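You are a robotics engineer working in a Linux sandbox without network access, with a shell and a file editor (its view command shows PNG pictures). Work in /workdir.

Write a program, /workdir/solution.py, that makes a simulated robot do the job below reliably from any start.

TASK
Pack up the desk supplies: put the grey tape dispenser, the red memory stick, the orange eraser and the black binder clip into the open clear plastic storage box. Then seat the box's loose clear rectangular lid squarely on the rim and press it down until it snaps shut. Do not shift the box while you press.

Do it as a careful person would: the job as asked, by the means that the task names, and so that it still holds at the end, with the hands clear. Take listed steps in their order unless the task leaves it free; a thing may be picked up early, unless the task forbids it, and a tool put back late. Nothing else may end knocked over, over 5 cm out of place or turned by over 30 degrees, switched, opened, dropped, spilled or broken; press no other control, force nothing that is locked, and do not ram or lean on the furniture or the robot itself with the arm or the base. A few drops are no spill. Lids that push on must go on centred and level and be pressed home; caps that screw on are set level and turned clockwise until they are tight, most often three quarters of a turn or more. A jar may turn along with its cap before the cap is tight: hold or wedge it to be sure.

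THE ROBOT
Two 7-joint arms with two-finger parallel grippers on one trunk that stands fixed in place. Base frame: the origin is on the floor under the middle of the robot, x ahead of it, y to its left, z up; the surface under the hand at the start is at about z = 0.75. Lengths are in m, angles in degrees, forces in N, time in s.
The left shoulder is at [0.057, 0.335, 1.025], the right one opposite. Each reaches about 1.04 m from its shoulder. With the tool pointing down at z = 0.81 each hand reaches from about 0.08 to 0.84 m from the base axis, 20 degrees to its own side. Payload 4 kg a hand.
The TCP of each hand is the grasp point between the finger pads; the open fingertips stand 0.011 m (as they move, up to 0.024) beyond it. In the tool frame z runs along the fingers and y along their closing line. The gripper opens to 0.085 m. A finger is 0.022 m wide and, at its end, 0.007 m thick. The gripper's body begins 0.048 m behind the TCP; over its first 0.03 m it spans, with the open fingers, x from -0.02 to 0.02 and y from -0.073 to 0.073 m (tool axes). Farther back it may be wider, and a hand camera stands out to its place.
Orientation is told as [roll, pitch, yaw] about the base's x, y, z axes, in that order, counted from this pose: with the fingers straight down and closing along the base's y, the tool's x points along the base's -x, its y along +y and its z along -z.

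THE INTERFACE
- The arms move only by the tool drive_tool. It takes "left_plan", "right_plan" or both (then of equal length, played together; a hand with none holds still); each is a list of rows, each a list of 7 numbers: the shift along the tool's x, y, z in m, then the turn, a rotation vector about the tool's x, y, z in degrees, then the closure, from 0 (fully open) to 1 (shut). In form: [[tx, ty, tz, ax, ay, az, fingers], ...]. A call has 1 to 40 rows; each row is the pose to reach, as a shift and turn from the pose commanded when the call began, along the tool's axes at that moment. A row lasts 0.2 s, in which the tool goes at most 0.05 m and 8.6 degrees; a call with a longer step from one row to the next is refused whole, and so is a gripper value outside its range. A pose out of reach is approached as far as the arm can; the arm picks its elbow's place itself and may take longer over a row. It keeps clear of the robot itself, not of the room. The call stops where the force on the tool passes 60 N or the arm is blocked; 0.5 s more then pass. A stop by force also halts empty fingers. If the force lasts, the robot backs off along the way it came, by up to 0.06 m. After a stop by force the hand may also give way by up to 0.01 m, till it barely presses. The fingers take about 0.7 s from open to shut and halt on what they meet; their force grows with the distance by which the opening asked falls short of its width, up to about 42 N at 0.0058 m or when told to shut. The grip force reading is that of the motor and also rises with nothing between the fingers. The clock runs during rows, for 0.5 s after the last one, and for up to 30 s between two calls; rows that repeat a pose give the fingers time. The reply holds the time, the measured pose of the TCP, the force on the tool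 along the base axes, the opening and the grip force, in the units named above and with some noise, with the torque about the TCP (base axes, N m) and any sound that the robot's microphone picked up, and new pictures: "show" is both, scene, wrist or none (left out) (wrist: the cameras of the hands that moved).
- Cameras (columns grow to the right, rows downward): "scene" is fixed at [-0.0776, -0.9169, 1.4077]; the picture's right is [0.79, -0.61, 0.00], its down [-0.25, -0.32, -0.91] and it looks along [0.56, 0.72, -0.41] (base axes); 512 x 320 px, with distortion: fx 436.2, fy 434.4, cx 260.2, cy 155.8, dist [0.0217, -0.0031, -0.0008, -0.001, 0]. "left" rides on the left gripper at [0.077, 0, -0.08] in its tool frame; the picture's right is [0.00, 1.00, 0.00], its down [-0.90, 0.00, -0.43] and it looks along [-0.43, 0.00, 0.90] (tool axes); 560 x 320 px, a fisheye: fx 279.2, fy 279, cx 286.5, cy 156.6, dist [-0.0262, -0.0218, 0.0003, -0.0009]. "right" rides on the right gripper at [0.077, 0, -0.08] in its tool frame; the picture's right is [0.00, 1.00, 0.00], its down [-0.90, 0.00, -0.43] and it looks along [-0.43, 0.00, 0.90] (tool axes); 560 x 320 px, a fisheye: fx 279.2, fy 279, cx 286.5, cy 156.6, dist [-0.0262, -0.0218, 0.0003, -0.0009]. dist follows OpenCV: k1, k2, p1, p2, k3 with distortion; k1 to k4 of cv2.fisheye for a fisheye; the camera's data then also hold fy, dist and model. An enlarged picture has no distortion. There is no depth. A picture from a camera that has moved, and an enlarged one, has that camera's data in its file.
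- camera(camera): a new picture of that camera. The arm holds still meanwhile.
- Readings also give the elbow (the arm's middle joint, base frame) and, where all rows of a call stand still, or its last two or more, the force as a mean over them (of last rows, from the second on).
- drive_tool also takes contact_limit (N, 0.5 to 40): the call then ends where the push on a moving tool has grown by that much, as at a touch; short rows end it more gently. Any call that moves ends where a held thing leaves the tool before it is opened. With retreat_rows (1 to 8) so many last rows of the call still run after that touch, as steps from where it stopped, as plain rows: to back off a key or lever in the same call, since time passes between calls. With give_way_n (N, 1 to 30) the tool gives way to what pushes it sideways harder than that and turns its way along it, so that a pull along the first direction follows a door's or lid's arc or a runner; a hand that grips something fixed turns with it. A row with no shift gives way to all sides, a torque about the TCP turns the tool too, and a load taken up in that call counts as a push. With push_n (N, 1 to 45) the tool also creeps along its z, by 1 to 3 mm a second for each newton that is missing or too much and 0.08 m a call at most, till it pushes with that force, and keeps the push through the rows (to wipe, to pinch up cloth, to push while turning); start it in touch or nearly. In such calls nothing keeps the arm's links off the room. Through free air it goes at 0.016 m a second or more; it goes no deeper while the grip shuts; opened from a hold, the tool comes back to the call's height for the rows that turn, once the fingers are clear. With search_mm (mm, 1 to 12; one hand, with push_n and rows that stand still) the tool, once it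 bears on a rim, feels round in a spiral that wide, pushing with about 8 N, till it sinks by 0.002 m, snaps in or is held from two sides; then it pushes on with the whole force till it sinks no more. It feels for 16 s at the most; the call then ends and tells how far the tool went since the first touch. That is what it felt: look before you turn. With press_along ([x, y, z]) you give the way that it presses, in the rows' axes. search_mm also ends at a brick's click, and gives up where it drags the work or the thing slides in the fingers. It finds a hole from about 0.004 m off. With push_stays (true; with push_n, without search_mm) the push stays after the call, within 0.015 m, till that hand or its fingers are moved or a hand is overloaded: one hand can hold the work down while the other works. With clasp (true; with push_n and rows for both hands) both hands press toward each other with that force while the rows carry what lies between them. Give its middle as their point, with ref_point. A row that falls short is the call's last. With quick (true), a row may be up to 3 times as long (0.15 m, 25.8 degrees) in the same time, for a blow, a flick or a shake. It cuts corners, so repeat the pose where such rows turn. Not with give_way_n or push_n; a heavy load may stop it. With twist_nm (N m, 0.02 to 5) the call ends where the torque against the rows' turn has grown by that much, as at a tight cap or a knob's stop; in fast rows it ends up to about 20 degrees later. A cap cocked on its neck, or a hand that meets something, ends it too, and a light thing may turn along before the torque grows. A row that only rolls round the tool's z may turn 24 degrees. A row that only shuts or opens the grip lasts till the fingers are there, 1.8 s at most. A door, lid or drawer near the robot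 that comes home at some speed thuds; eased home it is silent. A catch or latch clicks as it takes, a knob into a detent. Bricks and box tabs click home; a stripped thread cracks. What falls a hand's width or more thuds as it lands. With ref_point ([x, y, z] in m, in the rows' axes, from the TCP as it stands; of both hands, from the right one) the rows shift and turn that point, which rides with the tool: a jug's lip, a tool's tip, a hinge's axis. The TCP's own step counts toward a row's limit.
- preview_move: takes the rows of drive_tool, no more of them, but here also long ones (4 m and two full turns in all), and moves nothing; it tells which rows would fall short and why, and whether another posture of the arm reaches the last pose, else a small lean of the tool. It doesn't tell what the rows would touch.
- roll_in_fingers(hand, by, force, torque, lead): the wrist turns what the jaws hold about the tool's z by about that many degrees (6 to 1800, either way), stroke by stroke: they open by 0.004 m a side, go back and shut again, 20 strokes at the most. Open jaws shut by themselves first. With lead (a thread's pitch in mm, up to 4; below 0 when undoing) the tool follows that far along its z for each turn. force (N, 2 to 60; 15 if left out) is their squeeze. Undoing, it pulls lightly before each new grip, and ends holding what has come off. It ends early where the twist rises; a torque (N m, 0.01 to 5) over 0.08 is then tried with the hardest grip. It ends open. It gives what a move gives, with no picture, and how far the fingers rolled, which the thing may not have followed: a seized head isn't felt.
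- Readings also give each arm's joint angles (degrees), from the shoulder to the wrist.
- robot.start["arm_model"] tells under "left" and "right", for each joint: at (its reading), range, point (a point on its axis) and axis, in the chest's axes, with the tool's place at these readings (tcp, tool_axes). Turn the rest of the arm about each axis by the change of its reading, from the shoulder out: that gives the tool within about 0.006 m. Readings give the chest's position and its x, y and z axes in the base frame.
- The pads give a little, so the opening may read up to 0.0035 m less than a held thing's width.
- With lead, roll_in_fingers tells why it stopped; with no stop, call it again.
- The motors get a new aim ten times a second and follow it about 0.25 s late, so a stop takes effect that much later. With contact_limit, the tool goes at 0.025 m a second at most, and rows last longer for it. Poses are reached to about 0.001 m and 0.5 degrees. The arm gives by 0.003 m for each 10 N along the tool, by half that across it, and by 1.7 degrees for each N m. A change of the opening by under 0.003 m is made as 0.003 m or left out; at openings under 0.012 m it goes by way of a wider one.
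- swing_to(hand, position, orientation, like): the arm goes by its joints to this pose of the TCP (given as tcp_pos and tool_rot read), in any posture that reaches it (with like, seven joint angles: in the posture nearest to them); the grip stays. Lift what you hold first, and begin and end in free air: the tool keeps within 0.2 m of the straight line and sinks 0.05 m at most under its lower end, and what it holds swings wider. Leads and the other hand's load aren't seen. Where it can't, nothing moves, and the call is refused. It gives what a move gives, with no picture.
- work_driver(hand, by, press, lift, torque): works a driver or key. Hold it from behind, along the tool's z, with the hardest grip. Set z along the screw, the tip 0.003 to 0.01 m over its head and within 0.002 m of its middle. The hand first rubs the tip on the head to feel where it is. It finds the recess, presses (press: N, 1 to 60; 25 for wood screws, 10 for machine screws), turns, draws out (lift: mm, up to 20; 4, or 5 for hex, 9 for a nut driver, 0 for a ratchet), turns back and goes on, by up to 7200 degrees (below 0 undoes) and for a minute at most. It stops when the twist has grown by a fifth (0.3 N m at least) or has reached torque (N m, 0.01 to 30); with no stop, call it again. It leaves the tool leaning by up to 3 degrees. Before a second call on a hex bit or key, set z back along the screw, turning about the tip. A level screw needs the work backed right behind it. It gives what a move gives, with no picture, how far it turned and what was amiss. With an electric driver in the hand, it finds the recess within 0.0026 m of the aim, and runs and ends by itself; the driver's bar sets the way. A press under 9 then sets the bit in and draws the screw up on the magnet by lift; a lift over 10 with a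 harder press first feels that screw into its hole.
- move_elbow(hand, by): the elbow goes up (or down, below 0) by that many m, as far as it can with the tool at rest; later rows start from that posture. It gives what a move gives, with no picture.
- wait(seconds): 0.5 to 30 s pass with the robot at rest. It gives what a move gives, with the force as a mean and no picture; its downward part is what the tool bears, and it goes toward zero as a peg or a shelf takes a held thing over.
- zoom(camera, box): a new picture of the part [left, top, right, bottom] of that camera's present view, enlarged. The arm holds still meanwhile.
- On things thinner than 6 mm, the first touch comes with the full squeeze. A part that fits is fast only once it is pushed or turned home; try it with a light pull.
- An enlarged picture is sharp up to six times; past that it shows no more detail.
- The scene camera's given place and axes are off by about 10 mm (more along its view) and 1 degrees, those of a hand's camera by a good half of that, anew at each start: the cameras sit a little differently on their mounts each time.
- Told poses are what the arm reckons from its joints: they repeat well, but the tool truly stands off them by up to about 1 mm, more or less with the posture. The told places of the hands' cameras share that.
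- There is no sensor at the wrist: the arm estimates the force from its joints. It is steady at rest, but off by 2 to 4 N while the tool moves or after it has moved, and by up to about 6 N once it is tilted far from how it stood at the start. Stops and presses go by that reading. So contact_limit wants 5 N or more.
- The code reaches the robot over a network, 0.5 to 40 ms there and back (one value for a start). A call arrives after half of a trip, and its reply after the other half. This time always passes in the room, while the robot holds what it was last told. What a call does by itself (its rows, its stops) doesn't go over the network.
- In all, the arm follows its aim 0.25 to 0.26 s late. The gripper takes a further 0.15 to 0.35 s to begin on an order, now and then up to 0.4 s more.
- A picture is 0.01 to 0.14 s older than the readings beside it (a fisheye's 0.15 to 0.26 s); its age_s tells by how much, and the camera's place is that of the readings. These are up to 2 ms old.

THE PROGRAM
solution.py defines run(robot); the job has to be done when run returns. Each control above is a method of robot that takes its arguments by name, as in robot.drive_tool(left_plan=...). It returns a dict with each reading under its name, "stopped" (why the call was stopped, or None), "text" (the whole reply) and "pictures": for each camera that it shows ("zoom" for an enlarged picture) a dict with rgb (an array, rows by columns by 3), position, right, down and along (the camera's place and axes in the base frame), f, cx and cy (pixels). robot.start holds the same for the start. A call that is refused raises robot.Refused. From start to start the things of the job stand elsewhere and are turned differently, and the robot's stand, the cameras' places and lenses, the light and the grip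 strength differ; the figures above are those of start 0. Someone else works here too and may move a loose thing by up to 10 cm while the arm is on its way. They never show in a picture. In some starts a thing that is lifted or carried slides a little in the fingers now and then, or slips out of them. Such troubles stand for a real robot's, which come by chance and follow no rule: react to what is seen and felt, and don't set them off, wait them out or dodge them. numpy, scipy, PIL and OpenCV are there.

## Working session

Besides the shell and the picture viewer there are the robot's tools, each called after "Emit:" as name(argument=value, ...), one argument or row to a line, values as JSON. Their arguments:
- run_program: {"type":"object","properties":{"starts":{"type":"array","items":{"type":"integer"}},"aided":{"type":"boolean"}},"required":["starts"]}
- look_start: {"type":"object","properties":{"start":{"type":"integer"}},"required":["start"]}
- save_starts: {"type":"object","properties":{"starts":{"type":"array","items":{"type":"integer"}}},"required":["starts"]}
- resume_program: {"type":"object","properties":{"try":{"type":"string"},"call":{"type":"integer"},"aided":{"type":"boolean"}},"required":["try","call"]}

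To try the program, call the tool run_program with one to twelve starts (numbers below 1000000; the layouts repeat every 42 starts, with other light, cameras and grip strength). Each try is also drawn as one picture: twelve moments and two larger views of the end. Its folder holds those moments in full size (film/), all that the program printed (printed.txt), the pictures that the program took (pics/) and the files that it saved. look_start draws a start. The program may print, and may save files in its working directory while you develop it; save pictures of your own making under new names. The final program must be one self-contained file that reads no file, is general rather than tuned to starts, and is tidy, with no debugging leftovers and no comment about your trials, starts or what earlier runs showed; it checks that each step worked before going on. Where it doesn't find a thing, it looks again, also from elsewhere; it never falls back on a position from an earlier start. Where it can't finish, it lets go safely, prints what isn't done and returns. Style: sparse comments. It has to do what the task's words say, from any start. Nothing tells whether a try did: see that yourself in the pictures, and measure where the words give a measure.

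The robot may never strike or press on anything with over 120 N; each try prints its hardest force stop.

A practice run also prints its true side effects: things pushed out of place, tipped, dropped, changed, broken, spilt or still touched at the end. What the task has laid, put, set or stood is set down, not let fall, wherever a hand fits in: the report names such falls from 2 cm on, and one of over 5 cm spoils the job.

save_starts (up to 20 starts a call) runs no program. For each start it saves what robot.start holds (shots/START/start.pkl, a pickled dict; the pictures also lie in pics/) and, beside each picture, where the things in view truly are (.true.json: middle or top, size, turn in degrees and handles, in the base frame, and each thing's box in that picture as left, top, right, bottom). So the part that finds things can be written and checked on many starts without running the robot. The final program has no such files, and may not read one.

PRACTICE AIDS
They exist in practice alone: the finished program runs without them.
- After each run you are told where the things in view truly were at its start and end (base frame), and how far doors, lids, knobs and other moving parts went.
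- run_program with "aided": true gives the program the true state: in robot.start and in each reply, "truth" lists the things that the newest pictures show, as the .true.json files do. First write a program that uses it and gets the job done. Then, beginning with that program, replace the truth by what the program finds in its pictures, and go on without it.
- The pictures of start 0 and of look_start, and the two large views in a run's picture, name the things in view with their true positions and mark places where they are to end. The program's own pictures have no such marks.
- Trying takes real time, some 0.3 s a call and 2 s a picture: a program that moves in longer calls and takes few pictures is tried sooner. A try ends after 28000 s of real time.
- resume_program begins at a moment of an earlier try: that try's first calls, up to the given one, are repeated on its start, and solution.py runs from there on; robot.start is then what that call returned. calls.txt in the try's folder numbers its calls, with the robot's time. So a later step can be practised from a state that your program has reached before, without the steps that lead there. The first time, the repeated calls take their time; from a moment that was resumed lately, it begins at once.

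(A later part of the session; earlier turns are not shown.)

```bash
cd /workdir; cat src/h_pack.py src/f_lid.py; cat dev/build.py dev/debug.py
```

```text
# ---------------------------------------------------------------- packing

GUARD = 10.0
LIGHT_SQUEEZE = 0.004
HIGHEST_RELEASE = 0.022


def others(site, kind):
    return [item for name, item in site.items.items() if name != kind.name]


def obstacles(site, item):
    return [site.box, *site.clutter, *others(site, item)] + [site.lid] * int(item.foot < site.lid.top)


def box_axes(box):
    """The box's length and width as directions that point away from the robot."""
    return [way * np.sign(way @ (box.centre - SHOULDER["right"])) for way in heading(box.yaw + np.array([0.0, 90.0]))]


def box_goal(site, kind):
    packed = [part for item in others(site, kind) if site.in_box(item) for part in blocks(item)]
    along, across = box_axes(site.box)

    def askew_or_far(shell):
        return 0.1 * (np.ptp(shell @ across, axis=1) - TAPE.size[1]) + 0.1 * (shell.mean(1) - site.box.centre) @ along

    return Goal(site.box, site.clutter + packed, askew_or_far if kind.name == TAPE.name else lambda shell: 0.0)


def corner_goal(site, side):
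    along, across = box_axes(site.box)
    return Goal(site.box, site.clutter, lambda shell: (shell.mean(1) - site.box.centre) @ (0.5 * along - 2 * side * across) + 0.003 * side)


def desk_goal(site, item):
    """A free patch of desk that both hands reach, with the item's length pointing away from the robot."""
    around = obstacles(site, item) + [site.lid]
    spots = grid((site.front_edge + 0.15, 0.0), (0.1, 0.16), 0.01, DESK).reshape(-1, 3)
    room = np.minimum.reduce([thing.outside(spots) for thing in around])
    spot = spots[(np.minimum(room, 0.09) - 0.1 * abs(spots[:, 1] + 0.05) - 0.05 * spots[:, 0]).argmax()]
    return Goal(Thing("desk", (0.03, 0.03, 0.0), xy=spot), around, lambda shell: 0.1 * np.ptp(shell[..., 1], axis=1))


def choose_transfer(site, item, may_detour=True):
    """Straight into the box, or by way of a free spot if the item lies badly for that."""
    around, goal = obstacles(site, item), box_goal(site, item)
    plan = best_transfer(item, goal, around, site.failed)
    note('plan', item.name, plan.hand, plan.grip.turn, plan.score, plan.margin, plan.row[0].round(2))
    if may_detour and (plan.margin < 0.003 or (plan.score < 0.002 and not plan.heavy)):
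        aside = best_transfer(item, desk_goal(site, item), around, site.failed)
        onward = best_transfer(aside.outcome, goal, around, site.failed)
        note('aside', aside.hand, aside.score, aside.margin, aside.outcome.xy, 'onward', onward.hand, onward.score, onward.margin)
        if min(aside.score + 0.006, onward.score) > plan.score + 0.004:
            return aside
    return plan


def still_there(view, item):
    if np.isnan(view.sample(grid(item.xy, item.size[:2] / 2 + 0.005, 0.004, item.top, item.yaw))).mean() > 0.05:
        note('hidden', item.name)
        return True
    found = find_item(view, item, item.xy, 0.07, 0.001)
    note('pre-grasp', *(found[0] if found else ()))
    return any(apart(seen, item) < 0.012 for seen, _ in found)


def back_out(site, plan, poses, opening):
    place, axes, back = poses
    site.arms.set_fingers(plan.hand, opening)
    site.load[plan.hand] = EMPTY
    site.arms.move(plan.hand, place + back, axes, step=0.02)


def take(site, plan, check_first):
    """Closes the fingers on the item; False, with the hand clear again, if they didn't get it."""
    arms, hand = site.arms, plan.hand
    place, axes, back = plan.pick
    site.make_way(hand)
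    arms.closure[hand] = 0.0
    if not site.travel(hand, place + back, axes) or (check_first and not still_there(site.snap(hand), plan.item)):
        return False
    arms.set_fingers(hand, plan.opening)
    arms.move(hand, place, axes, step=0.01, contact_limit=GUARD)
    if arms.pose(hand)[0][2] < place[2] + 0.003:
        arms.set_fingers(hand, 0.0)
        note('gripped', arms.width(hand), plan.width, plan.item)
        if min(plan.width, *plan.item.size) - 0.004 < arms.width(hand) < plan.width + 0.005:
            if not plan.heavy:
                arms.set_fingers(hand, arms.width(hand) - LIGHT_SQUEEZE)
                note('eased', arms.width(hand), arms.reply[hand + '_grasp_force'])
            site.load[hand], arms.lost = posed(plan.item.shell(), *plan.hold)[0], False
            return True
    back_out(site, plan, plan.pick, plan.opening)
    return False


def carry(site, plan, start, end):
    """Takes the held item from one place to the other and lets go; False if it didn't arrive."""
    arms, hand = site.arms, plan.hand
    place, axes, back = end
    arms.move(hand, start[0] + start[2], start[1], step=0.02)
    if not (arms.holds(hand) and site.travel(hand, place + back, axes)):
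        return False
    if plan.goal.walled and end is plan.put and has_moved(site.snap(hand), site.box):
        return False
    arms.move(hand, place + 0.001 * UP, axes, step=0.01, contact_limit=GUARD)
    note('put', arms.pose(hand)[0][2] - place[2], arms.width(hand), arms.force(hand), plan.outcome)
    if not arms.holds(hand) or arms.pose(hand)[0][2] > place[2] + HIGHEST_RELEASE:
        arms.move(hand, place + back, step=0.02)
        return False
    back_out(site, plan, end, plan.release)
    return True


def transfer(site, plan):
    """Moves the item that is in the hand; if that fails, it goes back to where it was taken."""
    arms, hand = site.arms, plan.hand
    if carry(site, plan, plan.pick, plan.put):
        site.items[plan.item.name] = plan.outcome
        return True
    if not (arms.holds(hand) and carry(site, plan, (*arms.aim[hand], 0 * UP), plan.pick)):
        site.items[plan.item.name] = plan.item.at(arms.pose(hand)[0], plan.item.yaw)
        set_down(site, hand)
    site.locate_box()
    return False


def set_down(site, hand):
    """Lowers whatever the hand still holds onto what lies under it, and opens."""
    arms, place = site.arms, site.arms.pose(hand)[0]
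    if arms.holds(hand):
        arms.move(hand, point(place, DESK + 0.02), step=0.01, contact_limit=GUARD)
        arms.set_fingers(hand, arms.width(hand) + 0.01)
        arms.move(hand, place, step=0.02)
    site.load[hand] = EMPTY


def pack(site, kind):
    """Puts the item into the box and looks whether it is there."""
    released, before = False, None
    for attempt in range(8):
        item = site.locate_item(kind, afield=not released)
        if item is None or site.in_box(item):
            return released or item is not None
        plan = choose_transfer(site, item, attempt < 5)
        settled, before = before is not None and apart(item, before) < 0.006, item
        taken = take(site, plan, not settled)
        moved = taken and transfer(site, plan)
        if not moved:
            site.failed.append((plan.put if taken else plan.pick)[:2])
        released = moved and plan.goal.walled
    return released


def make_room(site):
    """Eases the packed dispenser into a corner, which leaves the small things a strip of floor."""
    arms = site.arms
    for _ in range(3):
        item, across = site.items[TAPE.name], box_axes(site.box)[1]
        plan = max((Shift(hand, item, site.box, site.clutter).solve(corner_goal(site, side)) for hand, side in product(HANDS, (-1, 1))),
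                   key=lambda plan: plan.score)
        now, then = (abs((pose.centre - site.box.centre) @ across) for pose in (item, plan.outcome))
        note('room', item, now, then, plan.hand, plan.margin, plan.row[0].round(2))
        if plan.margin < 0 or then < now + 0.008:
            return
        if take(site, plan, False):
            hand, (start, _, _), (end, axes, _) = plan.hand, plan.pick, plan.put
            if arms.move(hand, start + Shift.LIFT, step=0.004) and arms.move(hand, end + Shift.LIFT, axes, step=0.008):
                arms.move(hand, end, step=0.003, contact_limit=GUARD)
            back_out(site, plan, (*arms.pose(hand), plan.put[2]), plan.release)
        if site.locate_item(TAPE, afield=False) is None:
            return

# ---------------------------------------------------------------- planning the lid's way

LEANS = np.arange(0.0, 43.0, 3.0)
SEATED_FOOT, CARRIED_FOOT = BOX.top - 0.006, TRAVEL_FLOOR + 0.004
SHUT_HAND = hand_points(0.0)
DRAG_COST, CLASP_COST = 0.005, 0.011

# A clasp spans the lid's length (0) or width (1), with both cameras on the left (0) or right (180).
Style = namedtuple("Style", "span facing")
STYLES = [Style(*style) for style in product((0, 1), (0, 180))]


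def clasp_axis(lid, style):
    """The bearing from the right hand to the left one."""
    return (lid.yaw + 90 * style.span) % 180


def clasp_poses(hand, lid, style, leans, gap=0.0):
    """Poses in which the side of the shut fingers lies flat against the lid's skirt."""
    axis = clasp_axis(lid, style)
    sine, cosine = np.sin(np.radians(leans))[..., None], np.cos(np.radians(leans))[..., None]
    place = point(lid.xy, lid.foot + 0.0012) + SIDE[hand] * (lid.size[style.span] / 2 + PAD_HALF_WIDTH + gap) * heading(axis)
    place = place - heading(axis - 90) * (0.024 * sine - 0.007 * cosine + 0.002) + UP * (0.0243 * cosine + 0.007 * sine)
    return place, attitude(axis + style.facing + 0 * leans, leans, axis - 90 + 0 * leans)


def clasp_margins(lid, shifts, obstacles, failed):
    """The least margin of reach and room, indexed [shift of the lid, style, hand, lean]."""
    margins = np.full((len(shifts), len(STYLES), 2, len(LEANS)), -1.0, np.float32)
    lift = UP * (CARRIED_FOOT - lid.foot)
    for style, hand in product(STYLES, HANDS):
        if abs(clasp_axis(lid, style) - 90) > 68:
            continue
        place, axes = clasp_poses(hand, lid, style, LEANS, 0.012)
        place, axes = place + shifts[:, None], np.broadcast_to(axes, (len(shifts), *axes.shape))
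        margin = np.minimum(reach_margin(hand, place, axes, STRETCH), reach_margin(hand, place + lift, axes, STRETCH))
        hopeful = margin > -0.01
        points = posed(SHUT_HAND, place[hopeful], axes[hopeful])
        for thing in obstacles:
            margin[hopeful] = np.minimum(margin[hopeful], thing.gap(points).min(1) - 0.005)
        margins[:, STYLES.index(style), HANDS.index(hand)] = margin - shunned(failed, place, axes)
    return margins


def way_margins(lid, shifts, target):
    """The least margin of reach while the lid is carried from each shifted place to the target, indexed alike."""
    margins = np.ones((len(shifts), len(STYLES), 2, len(LEANS)), np.float32)
    for (i, style), (j, hand), share in product(enumerate(STYLES), enumerate(HANDS), np.arange(1, 8) / 8):
        twist = clasp_axis(target, style) - clasp_axis(lid, style)
        passing = lid.at(lid.xy + share * (target.xy - lid.xy), lid.yaw + share * twist, CARRIED_FOOT)
        place, axes = clasp_poses(hand, passing, style, LEANS)
        margin = reach_margin(hand, place + (1 - share) * shifts[:, None], axes, STRETCH) + 0.003
        margins[:, i, j] = np.minimum(margins[:, i, j], margin)
    return margins


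def carry_worth(margins):
    """What the best clasp with these margins is worth."""
    margin = margins.max(-1).min(-1).max(-1)
    return np.minimum(margin, 0.02) + 3 * np.minimum(margin - 0.005, 0)


def best_clasp(margins):
    best = margins.max(-1).min(-1).argmax()
    choice = (np.minimum(margins[best], 0.03) - 0.0002 * abs(LEANS - 24)).argmax(1)
    return STYLES[best], dict(zip(HANDS, LEANS[choice]))


def plan_lid(lid, box, clutter, front_edge, failed):
    """The lid's next pose on its way to the rim and the clasp that takes it there (None: slide it).

    Where no clasp suits both the lid's place and the rim, it is slid or set down turned first."""
    obstacles, unshifted = [box] + clutter, np.zeros((1, 3))
    seat = lid.at(box.xy, box.yaw, SEATED_FOOT)
    at_seat = clasp_margins(seat, unshifted, clutter, failed)[0]
    if lid.foot > DESK:
        return seat, best_clasp(np.minimum(clasp_margins(lid, unshifted, clutter, failed)[0], at_seat))
    shifts = np.array([lid.centre] + [(x, y, lid.centre[2]) for x in np.arange(front_edge + 0.09, front_edge + 0.36, 0.025)
                                      for y in np.arange(-0.05, 0.41, 0.025)]) - lid.centre
    poses = [lid.at(lid.xy, lid.yaw + angle) for angle in range(0, 180, 15)]

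    def room(pose, shifts):
        rim = pose.outline(0.03)[0] @ turn_z(pose.yaw).T + pose.centre + shifts[:, None]
        return np.minimum.reduce([rim[..., 0] - front_edge + 0.03] + [thing.outside(rim) for thing in obstacles]).min(1)

    margins, to_seat = np.full((2, len(poses), len(shifts), *at_seat.shape), -1.0, np.float32)
    for pose, margin, whole_way in zip(poses, margins, to_seat):
        free = room(pose, shifts) > 0.015
        free[0] |= pose is poses[0]
        margin[free] = clasp_margins(pose, shifts[free], obstacles, failed)
        whole_way[free] = np.minimum(np.minimum(margin[free], at_seat), way_margins(pose, shifts[free], seat))
    direct = carry_worth(to_seat)
    onward = np.maximum(direct, direct.max(1, keepdims=True) - DRAG_COST)
    way = np.minimum.reduce([room(lid, shifts * share) for share in (0.15, 0.3, 0.45, 0.6, 0.8, 1.0)])
    options = []
    for index in np.nonzero(way >= min(0.006, way[0] - 0.002))[0]:
        cost = (DRAG_COST + 0.01 * np.linalg.norm(shifts[index]) + 0.2 * max(0.0, 0.015 - way[index])) if index else 0.0
        options.append((direct[0, index] - cost, index, seat, to_seat[0, index]))
        to_stop = np.minimum(margins[0, index], margins)
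        via = np.minimum(carry_worth(to_stop), onward - 0.001) + 0.1 * (direct - onward).clip(-0.02) - CLASP_COST
        via -= 0.002 * np.linalg.norm(shifts - shifts[index], axis=1) + cost
        options += [(via[turned, spot], index, lid.at(lid.xy + shifts[spot, :2], poses[turned].yaw), to_stop[turned, spot].copy())
                    for turned, spot in enumerate(via.argmax(1))]
    best, step = -0.06, None
    for worth, index, target, at_ends in sorted(options, key=lambda option: -option[0])[:200]:
        if worth <= best:
            break
        throughout = np.minimum(at_ends, way_margins(lid, shifts[[index]], target)[0])
        worth += carry_worth(throughout) - carry_worth(at_ends)
        if worth > best:
            best, step = worth, (lid.at(lid.xy + shifts[index, :2], lid.yaw), None) if index else (target, best_clasp(throughout))
    note('lid plan', best, step and (step[0].xy, step[0].yaw, step[0].foot, step[1]))
    return step
import sys,os,re
src=''.join(open('/workdir/src/'+f).read() for f in sorted(os.listdir('/workdir/src')) if f.endswith('.py'))
if sys.argv[1]=='final':
    src=''.join(l for l in src.splitlines(True) if not re.match(r'\s*note\(',l))
else:
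    src+=open('/workdir/dev/debug.py').read()
    for f in sys.argv[2:]: src+=open(f).read()
compile(src,'solution.py','exec')
open('/workdir/solution.py','w').write(src); print(len(src.splitlines()),'lines')


# ================= DEV ONLY
import pickle, time, traceback
DBG = dict(truth={}, pics=[], n=0, t=0.0, last=None)
def _true(th):
    t = DBG['truth'].get('box lid' if th.name == 'lid' else th.name)
    return t and th.at(t['centre'], t['yaw'] + 90 * (th.name == CLIP.name))
def _fmt(v):
    if isinstance(v, Thing):
        s = f'<{v.name[:6]} {v.xy[0]:.3f},{v.xy[1]:.3f},{wrap(v.yaw):.0f}'
        t = _true(v)
        if t: s += f' err {(v.xy[0]-t.xy[0])*1e3:.1f},{(v.xy[1]-t.xy[1])*1e3:.1f},{wrap(v.yaw-t.yaw,180 if v.size[0]>0.2 else 360):.1f}'
        return s + '>'
    if isinstance(v, (float, np.floating)): return f'{v:.4g}' if abs(v) > 1 else f'{v:.4f}'
    if isinstance(v, np.ndarray): return '[' + ' '.join(f'{x:.3g}' for x in v.ravel()) + ']'
    if isinstance(v, tuple): return '(' + ' '.join(map(_fmt, v)) + ')'
    return str(v)
LOG = []
def note(*a, site=None):
    LOG.append(f"#{DBG['n']} t{DBG['t']:.0f} " + ' '.join(map(_fmt, a)))
    if site: DBG['site'] = site
class Proxy:
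    def __init__(s, r): s.r = r; s.start = r.start; s.seen(r.start, 'start', {})
    def seen(s, rep, name, k):
        for t in rep.get('truth') or []:
            o = DBG['truth'].get(t['name'])
            if o and t['name'] in ('storage box', 'box lid', *[i.name for i in ITEMS]):
                d = np.subtract(t['centre'], o['centre'])
                if np.linalg.norm(d) > 0.0025 or abs(wrap(t['yaw'] - o['yaw'])) > 2:
                    note('   TRUE', t['name'], t['centre'], t['yaw'], 'tilt', t.get('tilt'), t.get('foot_top_z'))
            DBG['truth'][t['name']] = t
        if 'left_tcp_pos' in rep: DBG['last'] = rep; DBG['t'] = rep['t']
        odd = [l for l in rep.get('text', '').split('\n') if l and not l.startswith(('t:', 'left_', 'right_', 'chest', 'left joints', 'right joints'))]
        if odd and name not in ('camera', 'start'):
            note('   SAYS', name, ' | '.join(odd)[:260], *[(h[0], np.array(rep[h + '_tcp_pos']), np.array(rep[h + '_ft_force']), np.round(rep[h + '_joint angles'])) for h in HANDS if h + '_plan' in k])
        for h in HANDS:
            if h + '_plan' in k and rep[h + '_joint angles'][5] < 0: note('   WRIST', h, np.round(rep[h + '_joint angles']))
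        if name == 'camera':
            h = k['camera']; r = DBG['last']
            DBG['pics'].append(dict(n=DBG['n'], hand=h, pic=rep['pictures'][h], pose=(np.array(r[h + '_tcp_pos']), from_rpy(r[h + '_tool_rot'])), width=r[h + '_width'], truth=dict(DBG['truth'])))
    def __getattr__(s, name):
        f = getattr(s.r, name)
        if name == 'Refused': return f
        def call(**k):
            DBG['n'] += 1
            rep = f(**k); s.seen(rep, name, k); return rep
        return call
_run = run
def run(robot):
    t0 = time.process_time()
    try: _run(Proxy(robot))
    except Exception: LOG.append(traceback.format_exc()); print(LOG[-1][-600:])
    for n in ('box lid', 'storage box'):
        t = DBG['truth'].get(n)
        if t: LOG.append(f"#999 t0 FINAL {n} {t['centre']} {t['yaw']} {t.get('tilt')} {t.get('foot_top_z')}")
    open('log.txt', 'w').write('\n'.join(LOG) + '\n')
    s = DBG.get('site')
    pickle.dump(dict(pics=DBG['pics'], mounts=s and s.mounts, front_edge=s and s.front_edge), open('pics.pkl', 'wb'))
    print('calls', DBG['n'], 'pics', len(DBG['pics']), 'cpu', round(time.process_time() - t0))
```

```bash
cd /workdir; cat src/a_geom.py src/c_things.py src/e_plan.py
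```

```text
"""Packs four desk supplies into the storage box and snaps its lid shut."""
from collections import namedtuple
from itertools import product

import cv2
import numpy as np
from scipy import ndimage
from scipy.optimize import least_squares
from scipy.spatial.transform import Rotation

DESK = 0.750
UP = np.array([0.0, 0.0, 1.0])
DOWN_POSE = np.diag([-1.0, 1.0, -1.0])
HANDS = ("left", "right")
SIDE = {"left": 1, "right": -1}
SHOULDER = {"left": np.array([0.057, 0.335, 1.025]), "right": np.array([0.057, -0.335, 1.025])}
UPPER_ARM, FOREARM, HAND_LENGTH = 0.421, 0.314, 0.310
CAMERA_AT = np.array([0.077, 0.0, -0.08])
CAMERA_PITCH = 25.5
READY_JOINTS = (0, 20, 0, 70, 0, 60, 0)
FULL_OPENING, PAD_HALF_WIDTH = 0.085, 0.011


# ---------------------------------------------------------------- geometry

def wrap(angle, period=360):
    return (angle + period / 2) % period - period / 2


def turn(vector):
    return Rotation.from_rotvec(vector, degrees=True).as_matrix()


def turn_z(angle):
    return turn(np.multiply.outer(angle, UP))


def heading(angle):
    a = np.radians(angle)
    return np.stack([np.cos(a), np.sin(a), np.zeros_like(a)], -1)


def bearing(vector):
    return np.degrees(np.arctan2(vector[..., 1], vector[..., 0]))


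def point(xy, z):
    return np.array([xy[0], xy[1], z])


def leaning(lean, toward):
    """The turn that swings downward fingers by `lean` toward the bearing `toward`."""
    return turn(-np.asarray(lean)[..., None] * heading(np.asarray(toward) + 90.0))


def attitude(facing, lean=0.0, toward=0.0):
    """Tool axes with the camera on the side `facing` and the fingers leaning."""
    return leaning(lean, toward) @ turn_z(np.asarray(facing) + 180.0) @ DOWN_POSE


def from_rpy(rpy):
    return Rotation.from_euler("xyz", rpy, degrees=True).as_matrix() @ DOWN_POSE


def to_rpy(axes):
    return Rotation.from_matrix(axes @ DOWN_POSE).as_euler("xyz", degrees=True)


def tilt_and_facing(hand, place, axes):
    """Splits tool axes into a tilt vector and a facing unwrapped about the arm's bearing."""
    normal = np.cross(-UP, axes[:, 2])
    sine = np.linalg.norm(normal)
    tilt = normal / max(sine, 1e-9) * np.degrees(np.arctan2(sine, -axes[2, 2]))
    arm = bearing(place - HAND_LENGTH * axes[:, 2] - SHOULDER[hand])
    return tilt, arm + wrap(bearing(turn(-tilt) @ axes[:, 0]) - arm)


def reach_margin(hand, place, axes, stretch=0.715):
    """How comfortably (m, below 0: not at all) the arm takes these poses with its elbow up."""
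    fingers = axes[..., 2]
    wrist = place - HAND_LENGTH * fingers - SHOULDER[hand]
    span = np.linalg.norm(wrist, axis=-1)
    along = wrist / span[..., None]
    rise = UP - along * along[..., 2:]
    rise /= np.linalg.norm(rise, axis=-1, keepdims=True)
    cosine = np.clip((UPPER_ARM ** 2 + span ** 2 - FOREARM ** 2) / (2 * UPPER_ARM * span), -1, 1)[..., None]
    forearm = wrist - UPPER_ARM * (cosine * along + np.sqrt(1 - cosine ** 2) * rise)
    forearm /= np.linalg.norm(forearm, axis=-1, keepdims=True)

    def angle(a, b):
        size = np.linalg.norm(a, axis=-1) * np.linalg.norm(b, axis=-1) + 1e-9
        return np.degrees(np.arccos(np.clip((a * b).sum(-1) / size, -1, 1)))

    hinge = np.cross(forearm, fingers)
    bend = angle(forearm, fingers)
    twist = angle(hinge, np.cross(UP, along))
    roll = angle(hinge, -axes[..., 1])
    slack = np.minimum.reduce([bend - 15, 108 - bend, 115 - twist, 148 - roll])
    return np.minimum.reduce([stretch - span, span - 0.33, slack * 0.002])


# ---------------------------------------------------------------- things and the hand's shape

class Thing:
    """A rounded block standing on a level surface; `yaw` is the bearing of its length."""

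    def __init__(self, name, size, corner=0.0, xy=(0.0, 0.0), yaw=0.0, foot=DESK):
        self.name, self.size, self.corner = name, np.array(size), corner
        self.xy, self.yaw, self.foot = np.array(xy[:2], float), float(yaw), foot

    def at(self, xy, yaw, foot=None):
        return Thing(self.name, self.size, self.corner, xy, yaw, self.foot if foot is None else foot)

    @property
    def top(self):
        return self.foot + self.size[2]

    @property
    def centre(self):
        return point(self.xy, self.foot + self.size[2] / 2)

    def outside(self, points):
        """Signed distance from the footprint."""
        c, s = np.cos(np.radians(self.yaw)).item(), np.sin(np.radians(self.yaw)).item()
        x, y = points[..., 0] - float(self.xy[0]), points[..., 1] - float(self.xy[1])
        u = abs(c * x + s * y) - float(self.size[0] / 2 - self.corner)
        v = abs(c * y - s * x) - float(self.size[1] / 2 - self.corner)
        return np.sqrt(np.maximum(u, 0) ** 2 + np.maximum(v, 0) ** 2) + np.minimum(np.maximum(u, v), 0) - self.corner

    def gap(self, points):
        return np.maximum(self.outside(points), points[..., 2] - float(self.top))

    def outline(self, spacing):
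        """Points round the footprint, from its middle and unturned, with their outward normals."""
        half = self.size[:2] / 2 - self.corner
        points, normals = [], []
        for side in range(4):
            normal, along = heading(90.0 * side), heading(90.0 * side + 90)
            out, run = half[side % 2], half[1 - side % 2]
            for t in np.linspace(-run, run, int(2 * run / spacing) + 2):
                points.append((out + self.corner) * normal + t * along)
                normals.append(normal)
            for angle in np.linspace(0, 90, int(1.57 * self.corner / spacing) + 2)[1:-1]:
                normals.append(heading(90.0 * side + angle))
                points.append(out * normal + run * along + self.corner * normals[-1])
        return np.array(points), np.array(normals)

    def shell(self, spacing=0.02):
        ring = self.outline(spacing)[0]
        return np.vstack([ring - UP * self.size[2] / 2, ring + UP * self.size[2] / 2])


BOX = Thing("storage box", (0.228, 0.154, 0.102), 0.022)
LID = Thing("lid", (0.236, 0.162, 0.010), 0.026)
TAPE = Thing("tape dispenser", (0.150, 0.058, 0.072), 0.004)
STICK = Thing("memory stick", (0.065, 0.019, 0.011))
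ERASER = Thing("eraser", (0.062, 0.022, 0.012))
CLIP = Thing("binder clip", (0.053, 0.032, 0.017))
BOX_WALL, BOX_TAPER, BOX_FLOOR = 0.003, 0.005, DESK + 0.004


def blocks(item):
    """The item's shape; the dispenser is a low base with a cutter, a hump and a roll on it."""
    if item.name != TAPE.name:
        return [item]
    return [Thing(item.name, size, 0.003, item.centre + ahead * heading(item.yaw), item.yaw, item.foot)
            for ahead, size in ((0.0, (0.150, 0.058, 0.037)), (-0.063, (0.024, 0.058, 0.060)),
                                (0.034, (0.056, 0.058, 0.054)), (-0.004, (0.130, 0.022, 0.072)))]


def finger_angle(width):
    return np.arccos((width / 2 - 0.0057) / 0.0575) - 0.8716


def fingertip(width):
    """How far the fingertips stand beyond the TCP."""
    angle = finger_angle(width)
    return 0.037 * np.sin(angle) + 0.044 * np.cos(angle) - 0.033


def hand_parts(width):
    """The gripper's fingers, links and camera as convex point sets in the tool frame."""
    angle, tip, pad = finger_angle(width), fingertip(width), width / 2
    knee = (pad + 0.0255, tip - 0.051)
    crank = (0.0306 + 0.0315 * np.cos(angle) + 0.0038 * np.sin(angle),
             0.0315 * np.sin(angle) - 0.0038 * np.cos(angle) - 0.0835)
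    chains = [[(0.011, pad, tip - 0.037), (0.011, pad, tip), (0.011, pad + 0.007, tip), (0.009, pad + 0.0135, tip - 0.009),
               (0.011, pad + 0.0135, tip - 0.037)],
              [(0.0195, pad + 0.006, tip - 0.039), (0.015, knee[0] + 0.005, knee[1] + 0.005), (0.015, knee[0] + 0.0065, knee[1]),
               (0.015, crank[0] + 0.0065, crank[1]), (0.015, crank[0] + 0.004, crank[1] - 0.006), (0.02, 0.03, -0.092),
               (0.02, 0.015, -0.075), (0.0195, pad, tip - 0.045)]]
    parts = []
    for chain in np.array(chains[0]), np.array(chains[1]):
        edge = np.vstack([np.linspace(a, b, int(np.linalg.norm(b - a) / 0.011) + 1, endpoint=False)
                          for a, b in zip(chain, np.roll(chain, -1, 0))])
        parts += [np.vstack([edge * (1, side, 1), edge * (-1, side, 1)]) for side in (1, -1)]
    for xs, ys, zs in (((-0.02, 0.02), (-0.03, 0, 0.03), (-0.049, -0.06, -0.072)),
                       ((0.064, 0.081, 0.098), (-0.014, 0.014), (-0.084, -0.1, -0.116)),
                       ((-0.054, -0.04), (-0.015, 0.015), (-0.085, -0.103, -0.121)),
                       ((0.045, 0.079), (-0.046, 0, 0.046), (-0.137, -0.168))):
        parts.append(np.array([(x, y, z) for x in xs for y in ys for z in zs]))
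    rings = ((0.03, -0.083), (0.0375, -0.095), (0.0375, -0.11), (0.0375, -0.125), (0.046, -0.14), (0.046, -0.17))
    parts.append(np.vstack([radius * heading(np.arange(0.0, 360, 30)) + UP * z for radius, z in rings]))
    return parts


def hand_points(width):
    return np.vstack(hand_parts(width))


# ---------------------------------------------------------------- planning a pick and a put

TRAVEL_FLOOR = BOX.top + 0.025

# The width between the pads, their turn from the item's sides, their places along it and the fingertips' height.
Grip = namedtuple("Grip", "width turn spots height")
GRIPS = {TAPE.name: [Grip(0.058, 0, (0.0, 0.0), 0.014)],
         STICK.name: [Grip(0.019, 0, (-0.020, 0.008), 0.0015)],
         ERASER.name: [Grip(0.022, 0, (-0.017, 0.017), 0.0015), Grip(0.062, 90, (0.0, 0.0), 0.0015)],
         CLIP.name: [Grip(0.032, 0, (-0.017, -0.016), 0.0015)]}
ROLL_GRIP = Grip(0.019, 0, (0.022, 0.036), 0.056)
ROOMY = 0.012
STRETCH = 0.730
RANDOM = np.random.default_rng(0)
RESTING_SPOT = {hand: np.array([0.48, 0.47 * SIDE[hand], DESK]) for hand in HANDS}


def maximise(rate, low, high):
    """Climbs from many random rows of parameters at once, with ever fewer climbers and shorter steps."""
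    low, high = np.array(low, float), np.array(high, float)
    rows = RANDOM.uniform(low, high, (8000, len(low)))
    scores = rate(rows)
    for stage, count in enumerate((128, 128, 96, 64, 48, 32, 24, 16, 12, 8, 4, 2, 1)):
        shape = count, 900 // count, len(low)
        steps = (high - low) * 0.12 * 0.83 ** stage * RANDOM.normal(size=shape) * (RANDOM.random(shape) < 0.4)
        steps[:, 0] = 0
        trials = np.clip(rows[np.argsort(-scores)[:count], None] + steps, low, high)
        rated = rate(trials.reshape(-1, len(low))).reshape(count, -1)
        rows, scores = trials[np.arange(count), rated.argmax(1)], rated.max(1)
    return rows[0]


def posed(points, place, axes):
    return points.astype(np.float32) @ np.swapaxes(axes, 1, 2).astype(np.float32) + place[:, None].astype(np.float32)


def headroom(points, place, axes, clutter):
    """How far a hand with these points stays, in each pose, from all that stands on the desk."""
    points = posed(points, place, axes)
    return np.minimum.reduce([points[..., 2] - TRAVEL_FLOOR] + [thing.gap(points) - 0.02 for thing in clutter]).min(1)


def route(hand, start, end, points, clutter):
    """Poses through the free air, straight if that suits the arm, else by a detour."""
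    place, axes = between(hand, start, end, rows=2)[0]
    arm = bearing(place - SHOULDER[hand])
    routes = []
    for rise, pull, lean in product((0, 0.03, 0.08), (0, 0.08), (0, 20)):
        via = place + rise * UP - pull * heading(arm), leaning(lean, arm) @ axes
        poses = between(hand, start, via) + between(hand, via, end)
        along = [np.array(part) for part in zip(*poses)]
        room = np.minimum(headroom(points, *along, clutter) + 0.004, reach_margin(hand, *along, STRETCH) + 0.002)
        routes.append((0.03 * (rise + pull) + 0.0001 * lean - np.minimum(room, 0).sum(), poses))
    return min(routes, key=lambda option: option[0])[1]


def viewpoint(hand, target, distance, facing, points, clutter):
    """The free tool pose whose camera looks at the target most steeply, from at least this distance.

    `facing` is the wished-for turn of the camera's side from the arm's bearing."""
    arm = bearing(target - SHOULDER[hand])
    tilt, side = (v.ravel() for v in np.meshgrid(np.arange(-21.0, 46.0, 3.0), np.arange(-90.0, 91.0, 10.0)))
    swing = leaning(tilt, arm + 0 * tilt)
    axes = swing @ attitude(arm + side, CAMERA_PITCH + 0 * side, arm + side)
    options = []
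    for extra in (0.0, 0.03, 0.07, 0.14):
        place = target + (distance + extra) * (swing @ UP) - axes @ CAMERA_AT
        room = np.minimum(reach_margin(hand, place, axes, 0.705), headroom(points, place, axes, clutter))
        cost = np.where(room > 0, abs(tilt) + 0.6 * abs(side - facing) + 300 * extra, np.inf)
        options.append((cost.min(), place[cost.argmin()], axes[cost.argmin()]))
    cost, *pose = min(options, key=lambda option: option[0])
    if np.isinf(cost):
        return viewpoint(hand, target + 0.25 * (RESTING_SPOT[hand] - target), distance + 0.03, facing, points, clutter)
    return pose


def way_out(axes, blend, rise):
    """The shift that backs the hand out by `rise` in height, between upright and along the fingers."""
    return (UP + blend[:, None] * (axes[:, :, 2] / np.minimum(axes[:, 2:, 2], -0.3) - UP)) * rise


def room_in_box(box, points):
    depth = float(box.top) - points[..., 2]
    return np.maximum(-box.outside(points) - BOX_WALL - depth * (BOX_TAPER / float(box.size[2])), -depth)


def clearance(points, back, things, box=None):
    """The least gap to the things and to the box's walls from inside, while the points back out."""
    room = np.ones(len(points))
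    for share in (0.0, 0.15, 0.3, 0.5, 0.75):
        moved = points + (share * back[:, None]).astype(np.float32)
        for thing in things:
            if share * (TRAVEL_FLOOR - DESK) < thing.size[2]:
                room = np.minimum(room, thing.gap(moved).min(1))
        if box:
            room = np.minimum(room, room_in_box(box, moved).min(1))
    return room


def reach_in_and_out(hand, place, axes, back):
    return np.minimum(reach_margin(hand, place, axes, STRETCH), reach_margin(hand, place + back, axes, STRETCH)) + 0.002


def shunned(failed, place, axes):
    """A penalty for tool poses like those that have failed."""
    return sum(0.012 * (np.linalg.norm(place - spot, axis=-1) < 0.03) * np.clip(5 * (axes * turned).sum((-1, -2)) - 14, 0, 1)
               for spot, turned in failed)


def worth(margins):
    margins = np.minimum(margins, ROOMY)
    least = margins.min(0)
    return least + 3 * np.minimum(least - 0.004, 0) + 0.2 * margins.sum(0)


class Goal:
    """Where an item may be set down: inside `area` (with walls, if it is the box), clear of `neighbours`."""

    def __init__(self, area, neighbours, cost):
        self.area, self.neighbours, self.cost = area, neighbours, cost
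        self.walled = area.name == BOX.name
        self.floor = BOX_FLOOR if self.walled else DESK


class Transfer:
    """One way for one hand to grip an item, and the search for its best poses."""

    PICK, PUT = slice(0, 5), slice(5, 12)

    def __init__(self, hand, item, grip, obstacles, failed, walls=None):
        self.hand, self.item, self.grip, self.failed, self.walls = hand, item, grip, failed, walls
        self.obstacles = [thing for thing in obstacles if thing.outside(item.centre) < 0.2]
        self.heavy = item.name == TAPE.name
        self.width = grip.width
        self.opening, self.release = self.width + (0.014 if walls else 0.020), self.width + 0.009
        first, last = grip.spots
        pitch, tilt = (32, 20) if self.heavy else (42, 28)
        self.low = [0, -pitch, -8, first, 0, -0.45, -0.45, -180, -tilt, -tilt, 0, -0.03]
        self.high = [1, pitch, 8, last, 1, 0.45, 0.45, 180, tilt, tilt, 1, 0.0 if self.heavy else 0.017]

    def pick_poses(self, rows):
        """Tool poses at the item, the ways out, and how the item will sit in the tool frame."""
        flip, pitch, roll, spot, blend = rows.T
        item, tip = self.item, fingertip(self.width)
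        facing = item.yaw + self.grip.turn + 180 * (flip > 0.5)
        level = attitude(facing, pitch, facing)
        axes = leaning(roll, facing + 90) @ level
        place = item.centre + spot[:, None] * heading(item.yaw) - axes[:, :, 2] * (tip - min(0.014, 0.4 * (item.size[2] - self.grip.height)))
        place -= (0.009 * np.sin(np.radians(pitch)))[:, None] * -heading(facing)
        lowest = tip * axes[:, 2, 2] - PAD_HALF_WIDTH * abs(axes[:, 2, 0]) - (self.opening / 2 + 0.005) * abs(axes[:, 2, 1])
        place[:, 2] = item.foot + self.grip.height - lowest
        offset = np.einsum("nji,nj->ni", level, item.centre - place) * (1, 0, 1)
        return place, axes, way_out(axes, blend, TRAVEL_FLOOR - item.foot), (offset, np.swapaxes(level, 1, 2) @ turn_z(item.yaw))

    def put_poses(self, rows, hold, goal):
        """Tool poses with the item just down, the ways out, and the item's middle and axes there."""
        u, v, yaw, tilt_x, tilt_y, blend, hover = rows.T
        area, (offset, held_axes) = goal.area, hold
        item_axes = turn(np.stack([tilt_x, tilt_y, 0 * yaw], -1)) @ turn_z(area.yaw + yaw)
        axes = item_axes @ np.swapaxes(held_axes, 1, 2)
        centre = area.centre + np.stack([u, v, 0 * u], -1) * area.size @ turn_z(area.yaw).T
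        to_centre = (axes @ offset[..., None])[..., 0]
        finger_low = (to_centre[:, 2] - fingertip(self.width) * axes[:, 2, 2] + PAD_HALF_WIDTH * abs(axes[:, 2, 0])
                      + (self.release / 2 + 0.007) * abs(axes[:, 2, 1]))
        centre[:, 2] = goal.floor + np.maximum(abs(item_axes[:, 2]) @ self.item.size / 2, finger_low) + np.maximum(hover, 0)
        return centre - to_centre, axes, way_out(axes, blend, TRAVEL_FLOOR - goal.floor), centre, item_axes

    def pick_room(self, place, axes, back):
        item, points = self.item, posed(hand_points(self.opening), place, axes)
        room = points[..., 2].min(1) - item.foot + ROOMY
        if self.heavy and not self.walls:
            room = np.minimum(room, blocks(item)[-1].gap(points).min(1) + 0.004)
        return np.minimum(room, clearance(points, back, self.obstacles, self.walls))

    def put_room(self, place, axes, back, shell, goal):
        points = np.concatenate([posed(hand_points(self.release), place, axes), shell], 1)
        return clearance(points, back, goal.neighbours, goal.area if goal.walled else None)

    def rate(self, rows, goal):
        """The rows' scores, and their least margins of reach and room."""
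        *pick, hold = self.pick_poses(rows[:, self.PICK])
        *put, centre, item_axes = self.put_poses(rows[:, self.PUT], hold, goal)
        shell = posed(self.item.shell(), centre, item_axes)
        margins = np.full((4, len(rows)), ROOMY)
        margins[:2] = reach_in_and_out(self.hand, *pick), reach_in_and_out(self.hand, *put)
        if goal.walled:
            margins[2] = room_in_box(goal.area, shell).min(1)
        hopeful = margins.min(0) > -0.01
        margins[2:, ~hopeful] -= 0.1
        margins[2, hopeful] = self.put_room(*(part[hopeful] for part in put), shell[hopeful], goal)
        margins[3, hopeful] = self.pick_room(*(part[hopeful] for part in pick))
        _, pitch, roll, spot, blend = rows[:, self.PICK].T
        awkward_pick = (0.00004 * abs(pitch) + 0.0007 * abs(roll) + 0.003 * blend + 0.007 * (self.grip.turn > 0)
                        + 0.06 * abs(spot - np.mean(self.grip.spots)) + shunned(self.failed, *pick[:2]))
        drop, hover = centre[:, 2] - goal.floor - self.item.size[2] / 2, np.maximum(rows[:, -1], 0)
        awkward_put = ((0.6 if self.heavy else 0.3) * drop + 2 * np.maximum(drop - 0.014, 0) + 0.7 * hover
                       + goal.cost(shell) + 0.5 * shunned(self.failed, *put[:2]))
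        return worth(margins) - awkward_pick - awkward_put, margins.min(0)

    def solve(self, goal):
        self.goal, self.row = goal, maximise(lambda rows: self.rate(rows, goal)[0], self.low, self.high)[None]
        self.score, self.margin = (float(value[0]) for value in self.rate(self.row, goal))
        *pick, self.hold = self.pick_poses(self.row[:, self.PICK])
        self.pick = [part[0] for part in pick]
        *self.put, centre, item_axes = (part[0] for part in self.put_poses(self.row[:, self.PUT], self.hold, goal))
        self.outcome = self.item.at(centre, bearing(item_axes[:, 0]), goal.floor)
        return self


def best_transfer(item, goal, obstacles, failed):
    options = [Transfer(hand, item, grip, obstacles, failed) for hand in HANDS for grip in GRIPS[item.name]
               if SIDE[hand] * item.xy[1] > -0.2]
    return max((option.solve(goal) for option in options), key=lambda option: option.score)


class Shift(Transfer):
    """Moving the packed dispenser to a wall by its roll; a hand that holds its body is too wide to get there."""

    LIFT = 0.007 * UP

    def __init__(self, hand, item, box, obstacles):
        super().__init__(hand, item, ROLL_GRIP, obstacles, [], box)
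        yaw = 180 * round(wrap(item.yaw - box.yaw) / 180)
        self.low[7:10], self.high[7:10] = (yaw - 4, -8, -8), (yaw + 4, 8, 8)
```

```bash
cd /workdir; ls runs | tail -30 | tr '\n' ' '; echo; for r in runs/038_start45 runs/038_start46 runs/038_start44; do echo == $r; grep -E "pressed|slid |square|snap|FINAL" $r/log.txt | cut -c1-150; done
```

```text
036_start13 036_start14 036_start15 036_start16 036_start17 036_start18 036_start19 036_start20 037_start19 037_start21 037_start22 037_start23 037_start24 037_start25 037_start26 037_start27 037_start28 037_start29 038_start42 038_start43 038_start44 038_start45 038_start46 038_start47 038_start48 038_start49 038_start50 038_start51 038_start52 038_start53 
== runs/038_start45
#151 t369 pressed 5 [0.000282 0.000178 0.00326] [-1.4 -1.3 0.2] False
#154 t376 pressed 5 [-1.6e-05 0.000254 0.00396] [0.1 -1 2.6] False
#157 t383 pressed 5 [-0.000235 -0.000821 0.00506] [-0.2 -1.1 2.2] False
#160 t390 pressed 5 [-0.000219 -0.000298 0.00676] [-0.2 -0.8 1.8] False
#163 t397 pressed 5 [-4.71e-07 7.68e-05 0.00246] [0.2 0.6 3.8] False
#164 t398 square up [3.96 5.06 6.76 2.46] [-0.746 -1.2 0]
#166 t402 pressed 5 [4.15e-05 3.6e-05 0.00446] [-0.3 0 1.6] False
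#168 t406 slid [-0.0035 -0.0055 -0.0026] [2.4 0.7 7]
#171 t412 pressed 5 [0.000684 0.000254 0.00406] [2.4 -0.6 2.7] False
#174 t420 pressed 5 [-0.000735 -0.000421 0.00176] [0.8 -1.1 1.9] False
#177 t428 pressed 5 [0.000381 0.000102 -0.00054] [0.4 -1 2.9] False
#180 t435 pressed 5 [0.0002 0.000777 0.00146] [0 -0.2 2.1] False
#181 t436 square up [4.06 1.76 -0.54 1.46] [-0.228 0.974 0]
#183 t442 pressed 5 [-0.000318 -8.07e-05 0.00076] [0.6 -0.4 1.9] False
#185 t445 slid [0.0006 0.0012 -0.0003] [-2.3 -6.5 10.8]
#188 t453 pressed 5 [-0.000316 0.000254 0.00416] [-0.1 -0.4 2.6] False
#191 t460 pressed 5 [0.000565 -0.000121 0.00176] [0.1 -1.8 2.5] False
#194 t468 pressed 5 [-0.000219 -0.000498 -4.02e-05] [-1.5 0 2.2] False
#197 t475 pressed 5 [-0.0006 -2.32e-05 0.00176] [0.1 0 2.9] False
#198 t476 square up [4.16 1.76 -0.0402 1.76] [-0.228 0.974 0]
#200 t482 pressed 5 [0.000582 -0.000181 0.00126] [0.7 -2.2 2.9] False
#202 t485    SAYS drive_tool heard: snap (r [0.776 -0.115 0.881] [0.2 -5 7.1] [8 56 -22 55 23 51 -10])
#202 t485 slid [-0.0004 0.002 -0.0032] [0.2 -5 7.1]
#205 t493 pressed 5 [-0.000416 0.000254 -0.00174] [0.8 -1 1.9] True
#208 t501 pressed 5 [-0.000435 -0.000121 -0.00184] [-0.1 -0.5 1] True
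#211 t509 pressed 5 [0.000581 -0.000198 -0.00174] [0.5 -1.8 2.7] True
#214 t517 pressed 5 [0.0002 0.000777 -0.00184] [-0.2 -1.1 2.3] True
#215 t518 square up [-1.74 -1.84 -1.74 -1.84] [0 0 0]
#217 t524 pressed 20 [0.000482 -2.21e-05 -0.00174] [-1.5 -1.4 4.2] True
#999 t0 FINAL box lid [0.769, -0.091, 0.85] -77.0 0 [0.845, 0.855]
#999 t0 FINAL storage box [0.769, -0.091, 0.801] 103.0 0 [0.75, 0.852]
== runs/038_start46
#169 t384 pressed 5 [0.000454 -0.000327 0.00744] [0.1 0 0.9] False
#172 t390 pressed 5 [0.000151 -8.54e-05 0.00794] [1.8 -0.1 2] False
#175 t396 pressed 5 [-0.000274 0.000338 0.00784] [0.2 0.7 2.3] False
#178 t404 pressed 5 [5.65e-05 -0.000169 0.00484] [0.8 0.3 1.2] False
#181 t411 pressed 5 [-1.8e-05 -0.000492 0.00464] [1.7 0.3 2] False
#182 t411 square up [7.94 7.84 4.84 4.64] [0.107 1.41 0]
#184 t416 pressed 5 [-6.45e-05 0.000726 0.00534] [1.8 -1 1.9] False
#186 t419 slid [0.0018 0.0029 -0.0026] [-1.2 -4.5 9.4]
#189 t427 pressed 5 [0.000151 -0.000685 0.00424] [0.6 0.6 1.5] False
#192 t434 pressed 5 [2.59e-05 -0.000362 0.00654] [0.6 0.7 1.6] False
#195 t441 pressed 5 [-0.000143 0.000331 0.00434] [0.2 0 1.8] False
#198 t449 pressed 5 [-0.000218 0.000308 0.00174] [0.7 0.4 1.4] False
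#199 t450 square up [4.24 6.54 4.34 1.74] [-0.651 0.759 0]
#201 t453 pressed 5 [-3.2e-05 -0.00026 0.00334] [0.2 -0.6 2.2] False
#203 t457 slid [-0.0003 0.0007 -0.0006] [2.2 -3.9 9.7]
#204 t458    SAYS drive_tool heard: snap (r [0.79 -0.0667 0.898] [0.1 0.1 0.5] [-145 -57 -136 59 -52 49 32])
#206 t464 pressed 5 [5.14e-05 0.000815 0.00224] [-0.2 0.3 0.3] True
#209 t471 pressed 5 [-0.000174 -6.25e-05 0.00194] [0.4 -1 1.9] True
#212 t479 pressed 5 [0.000157 0.000231 0.00184] [0.4 0 3] True
#215 t486 pressed 5 [-0.000518 -0.000192 0.00194] [2.3 0.6 2.7] True
#216 t487 square up [2.24 1.94 1.84 1.94] [0 0 0]
#218 t494 pressed 20 [0.000654 -2.74e-05 0.00194] [0.3 -0.1 3] True
#999 t0 FINAL box lid [0.782, -0.048, 0.851] -139.0 0 [0.846, 0.856]
#999 t0 FINAL storage box [0.783, -0.049, 0.801] 41.0 0 [0.75, 0.852]
== runs/038_start44
#172 t421 pressed 5 [0.000149 0.000732 6.59e-05] [1.6 -1 1.8] False
#173 t422    SAYS drive_tool heard: snap (r [0.834 -0.0057 0.897] [1.8 -1.4 -0.3] [4 67 -56 54 72 44 -34])
#175 t427 pressed 20 [-5.08e-05 -0.000268 -3.41e-05] [1.5 -1.8 2.3] True
#999 t0 FINAL box lid [0.841, -0.005, 0.851] -127.0 0 [0.846, 0.856]
#999 t0 FINAL storage box [0.842, -0.005, 0.801] 53.0 0 [0.75, 0.852]
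```

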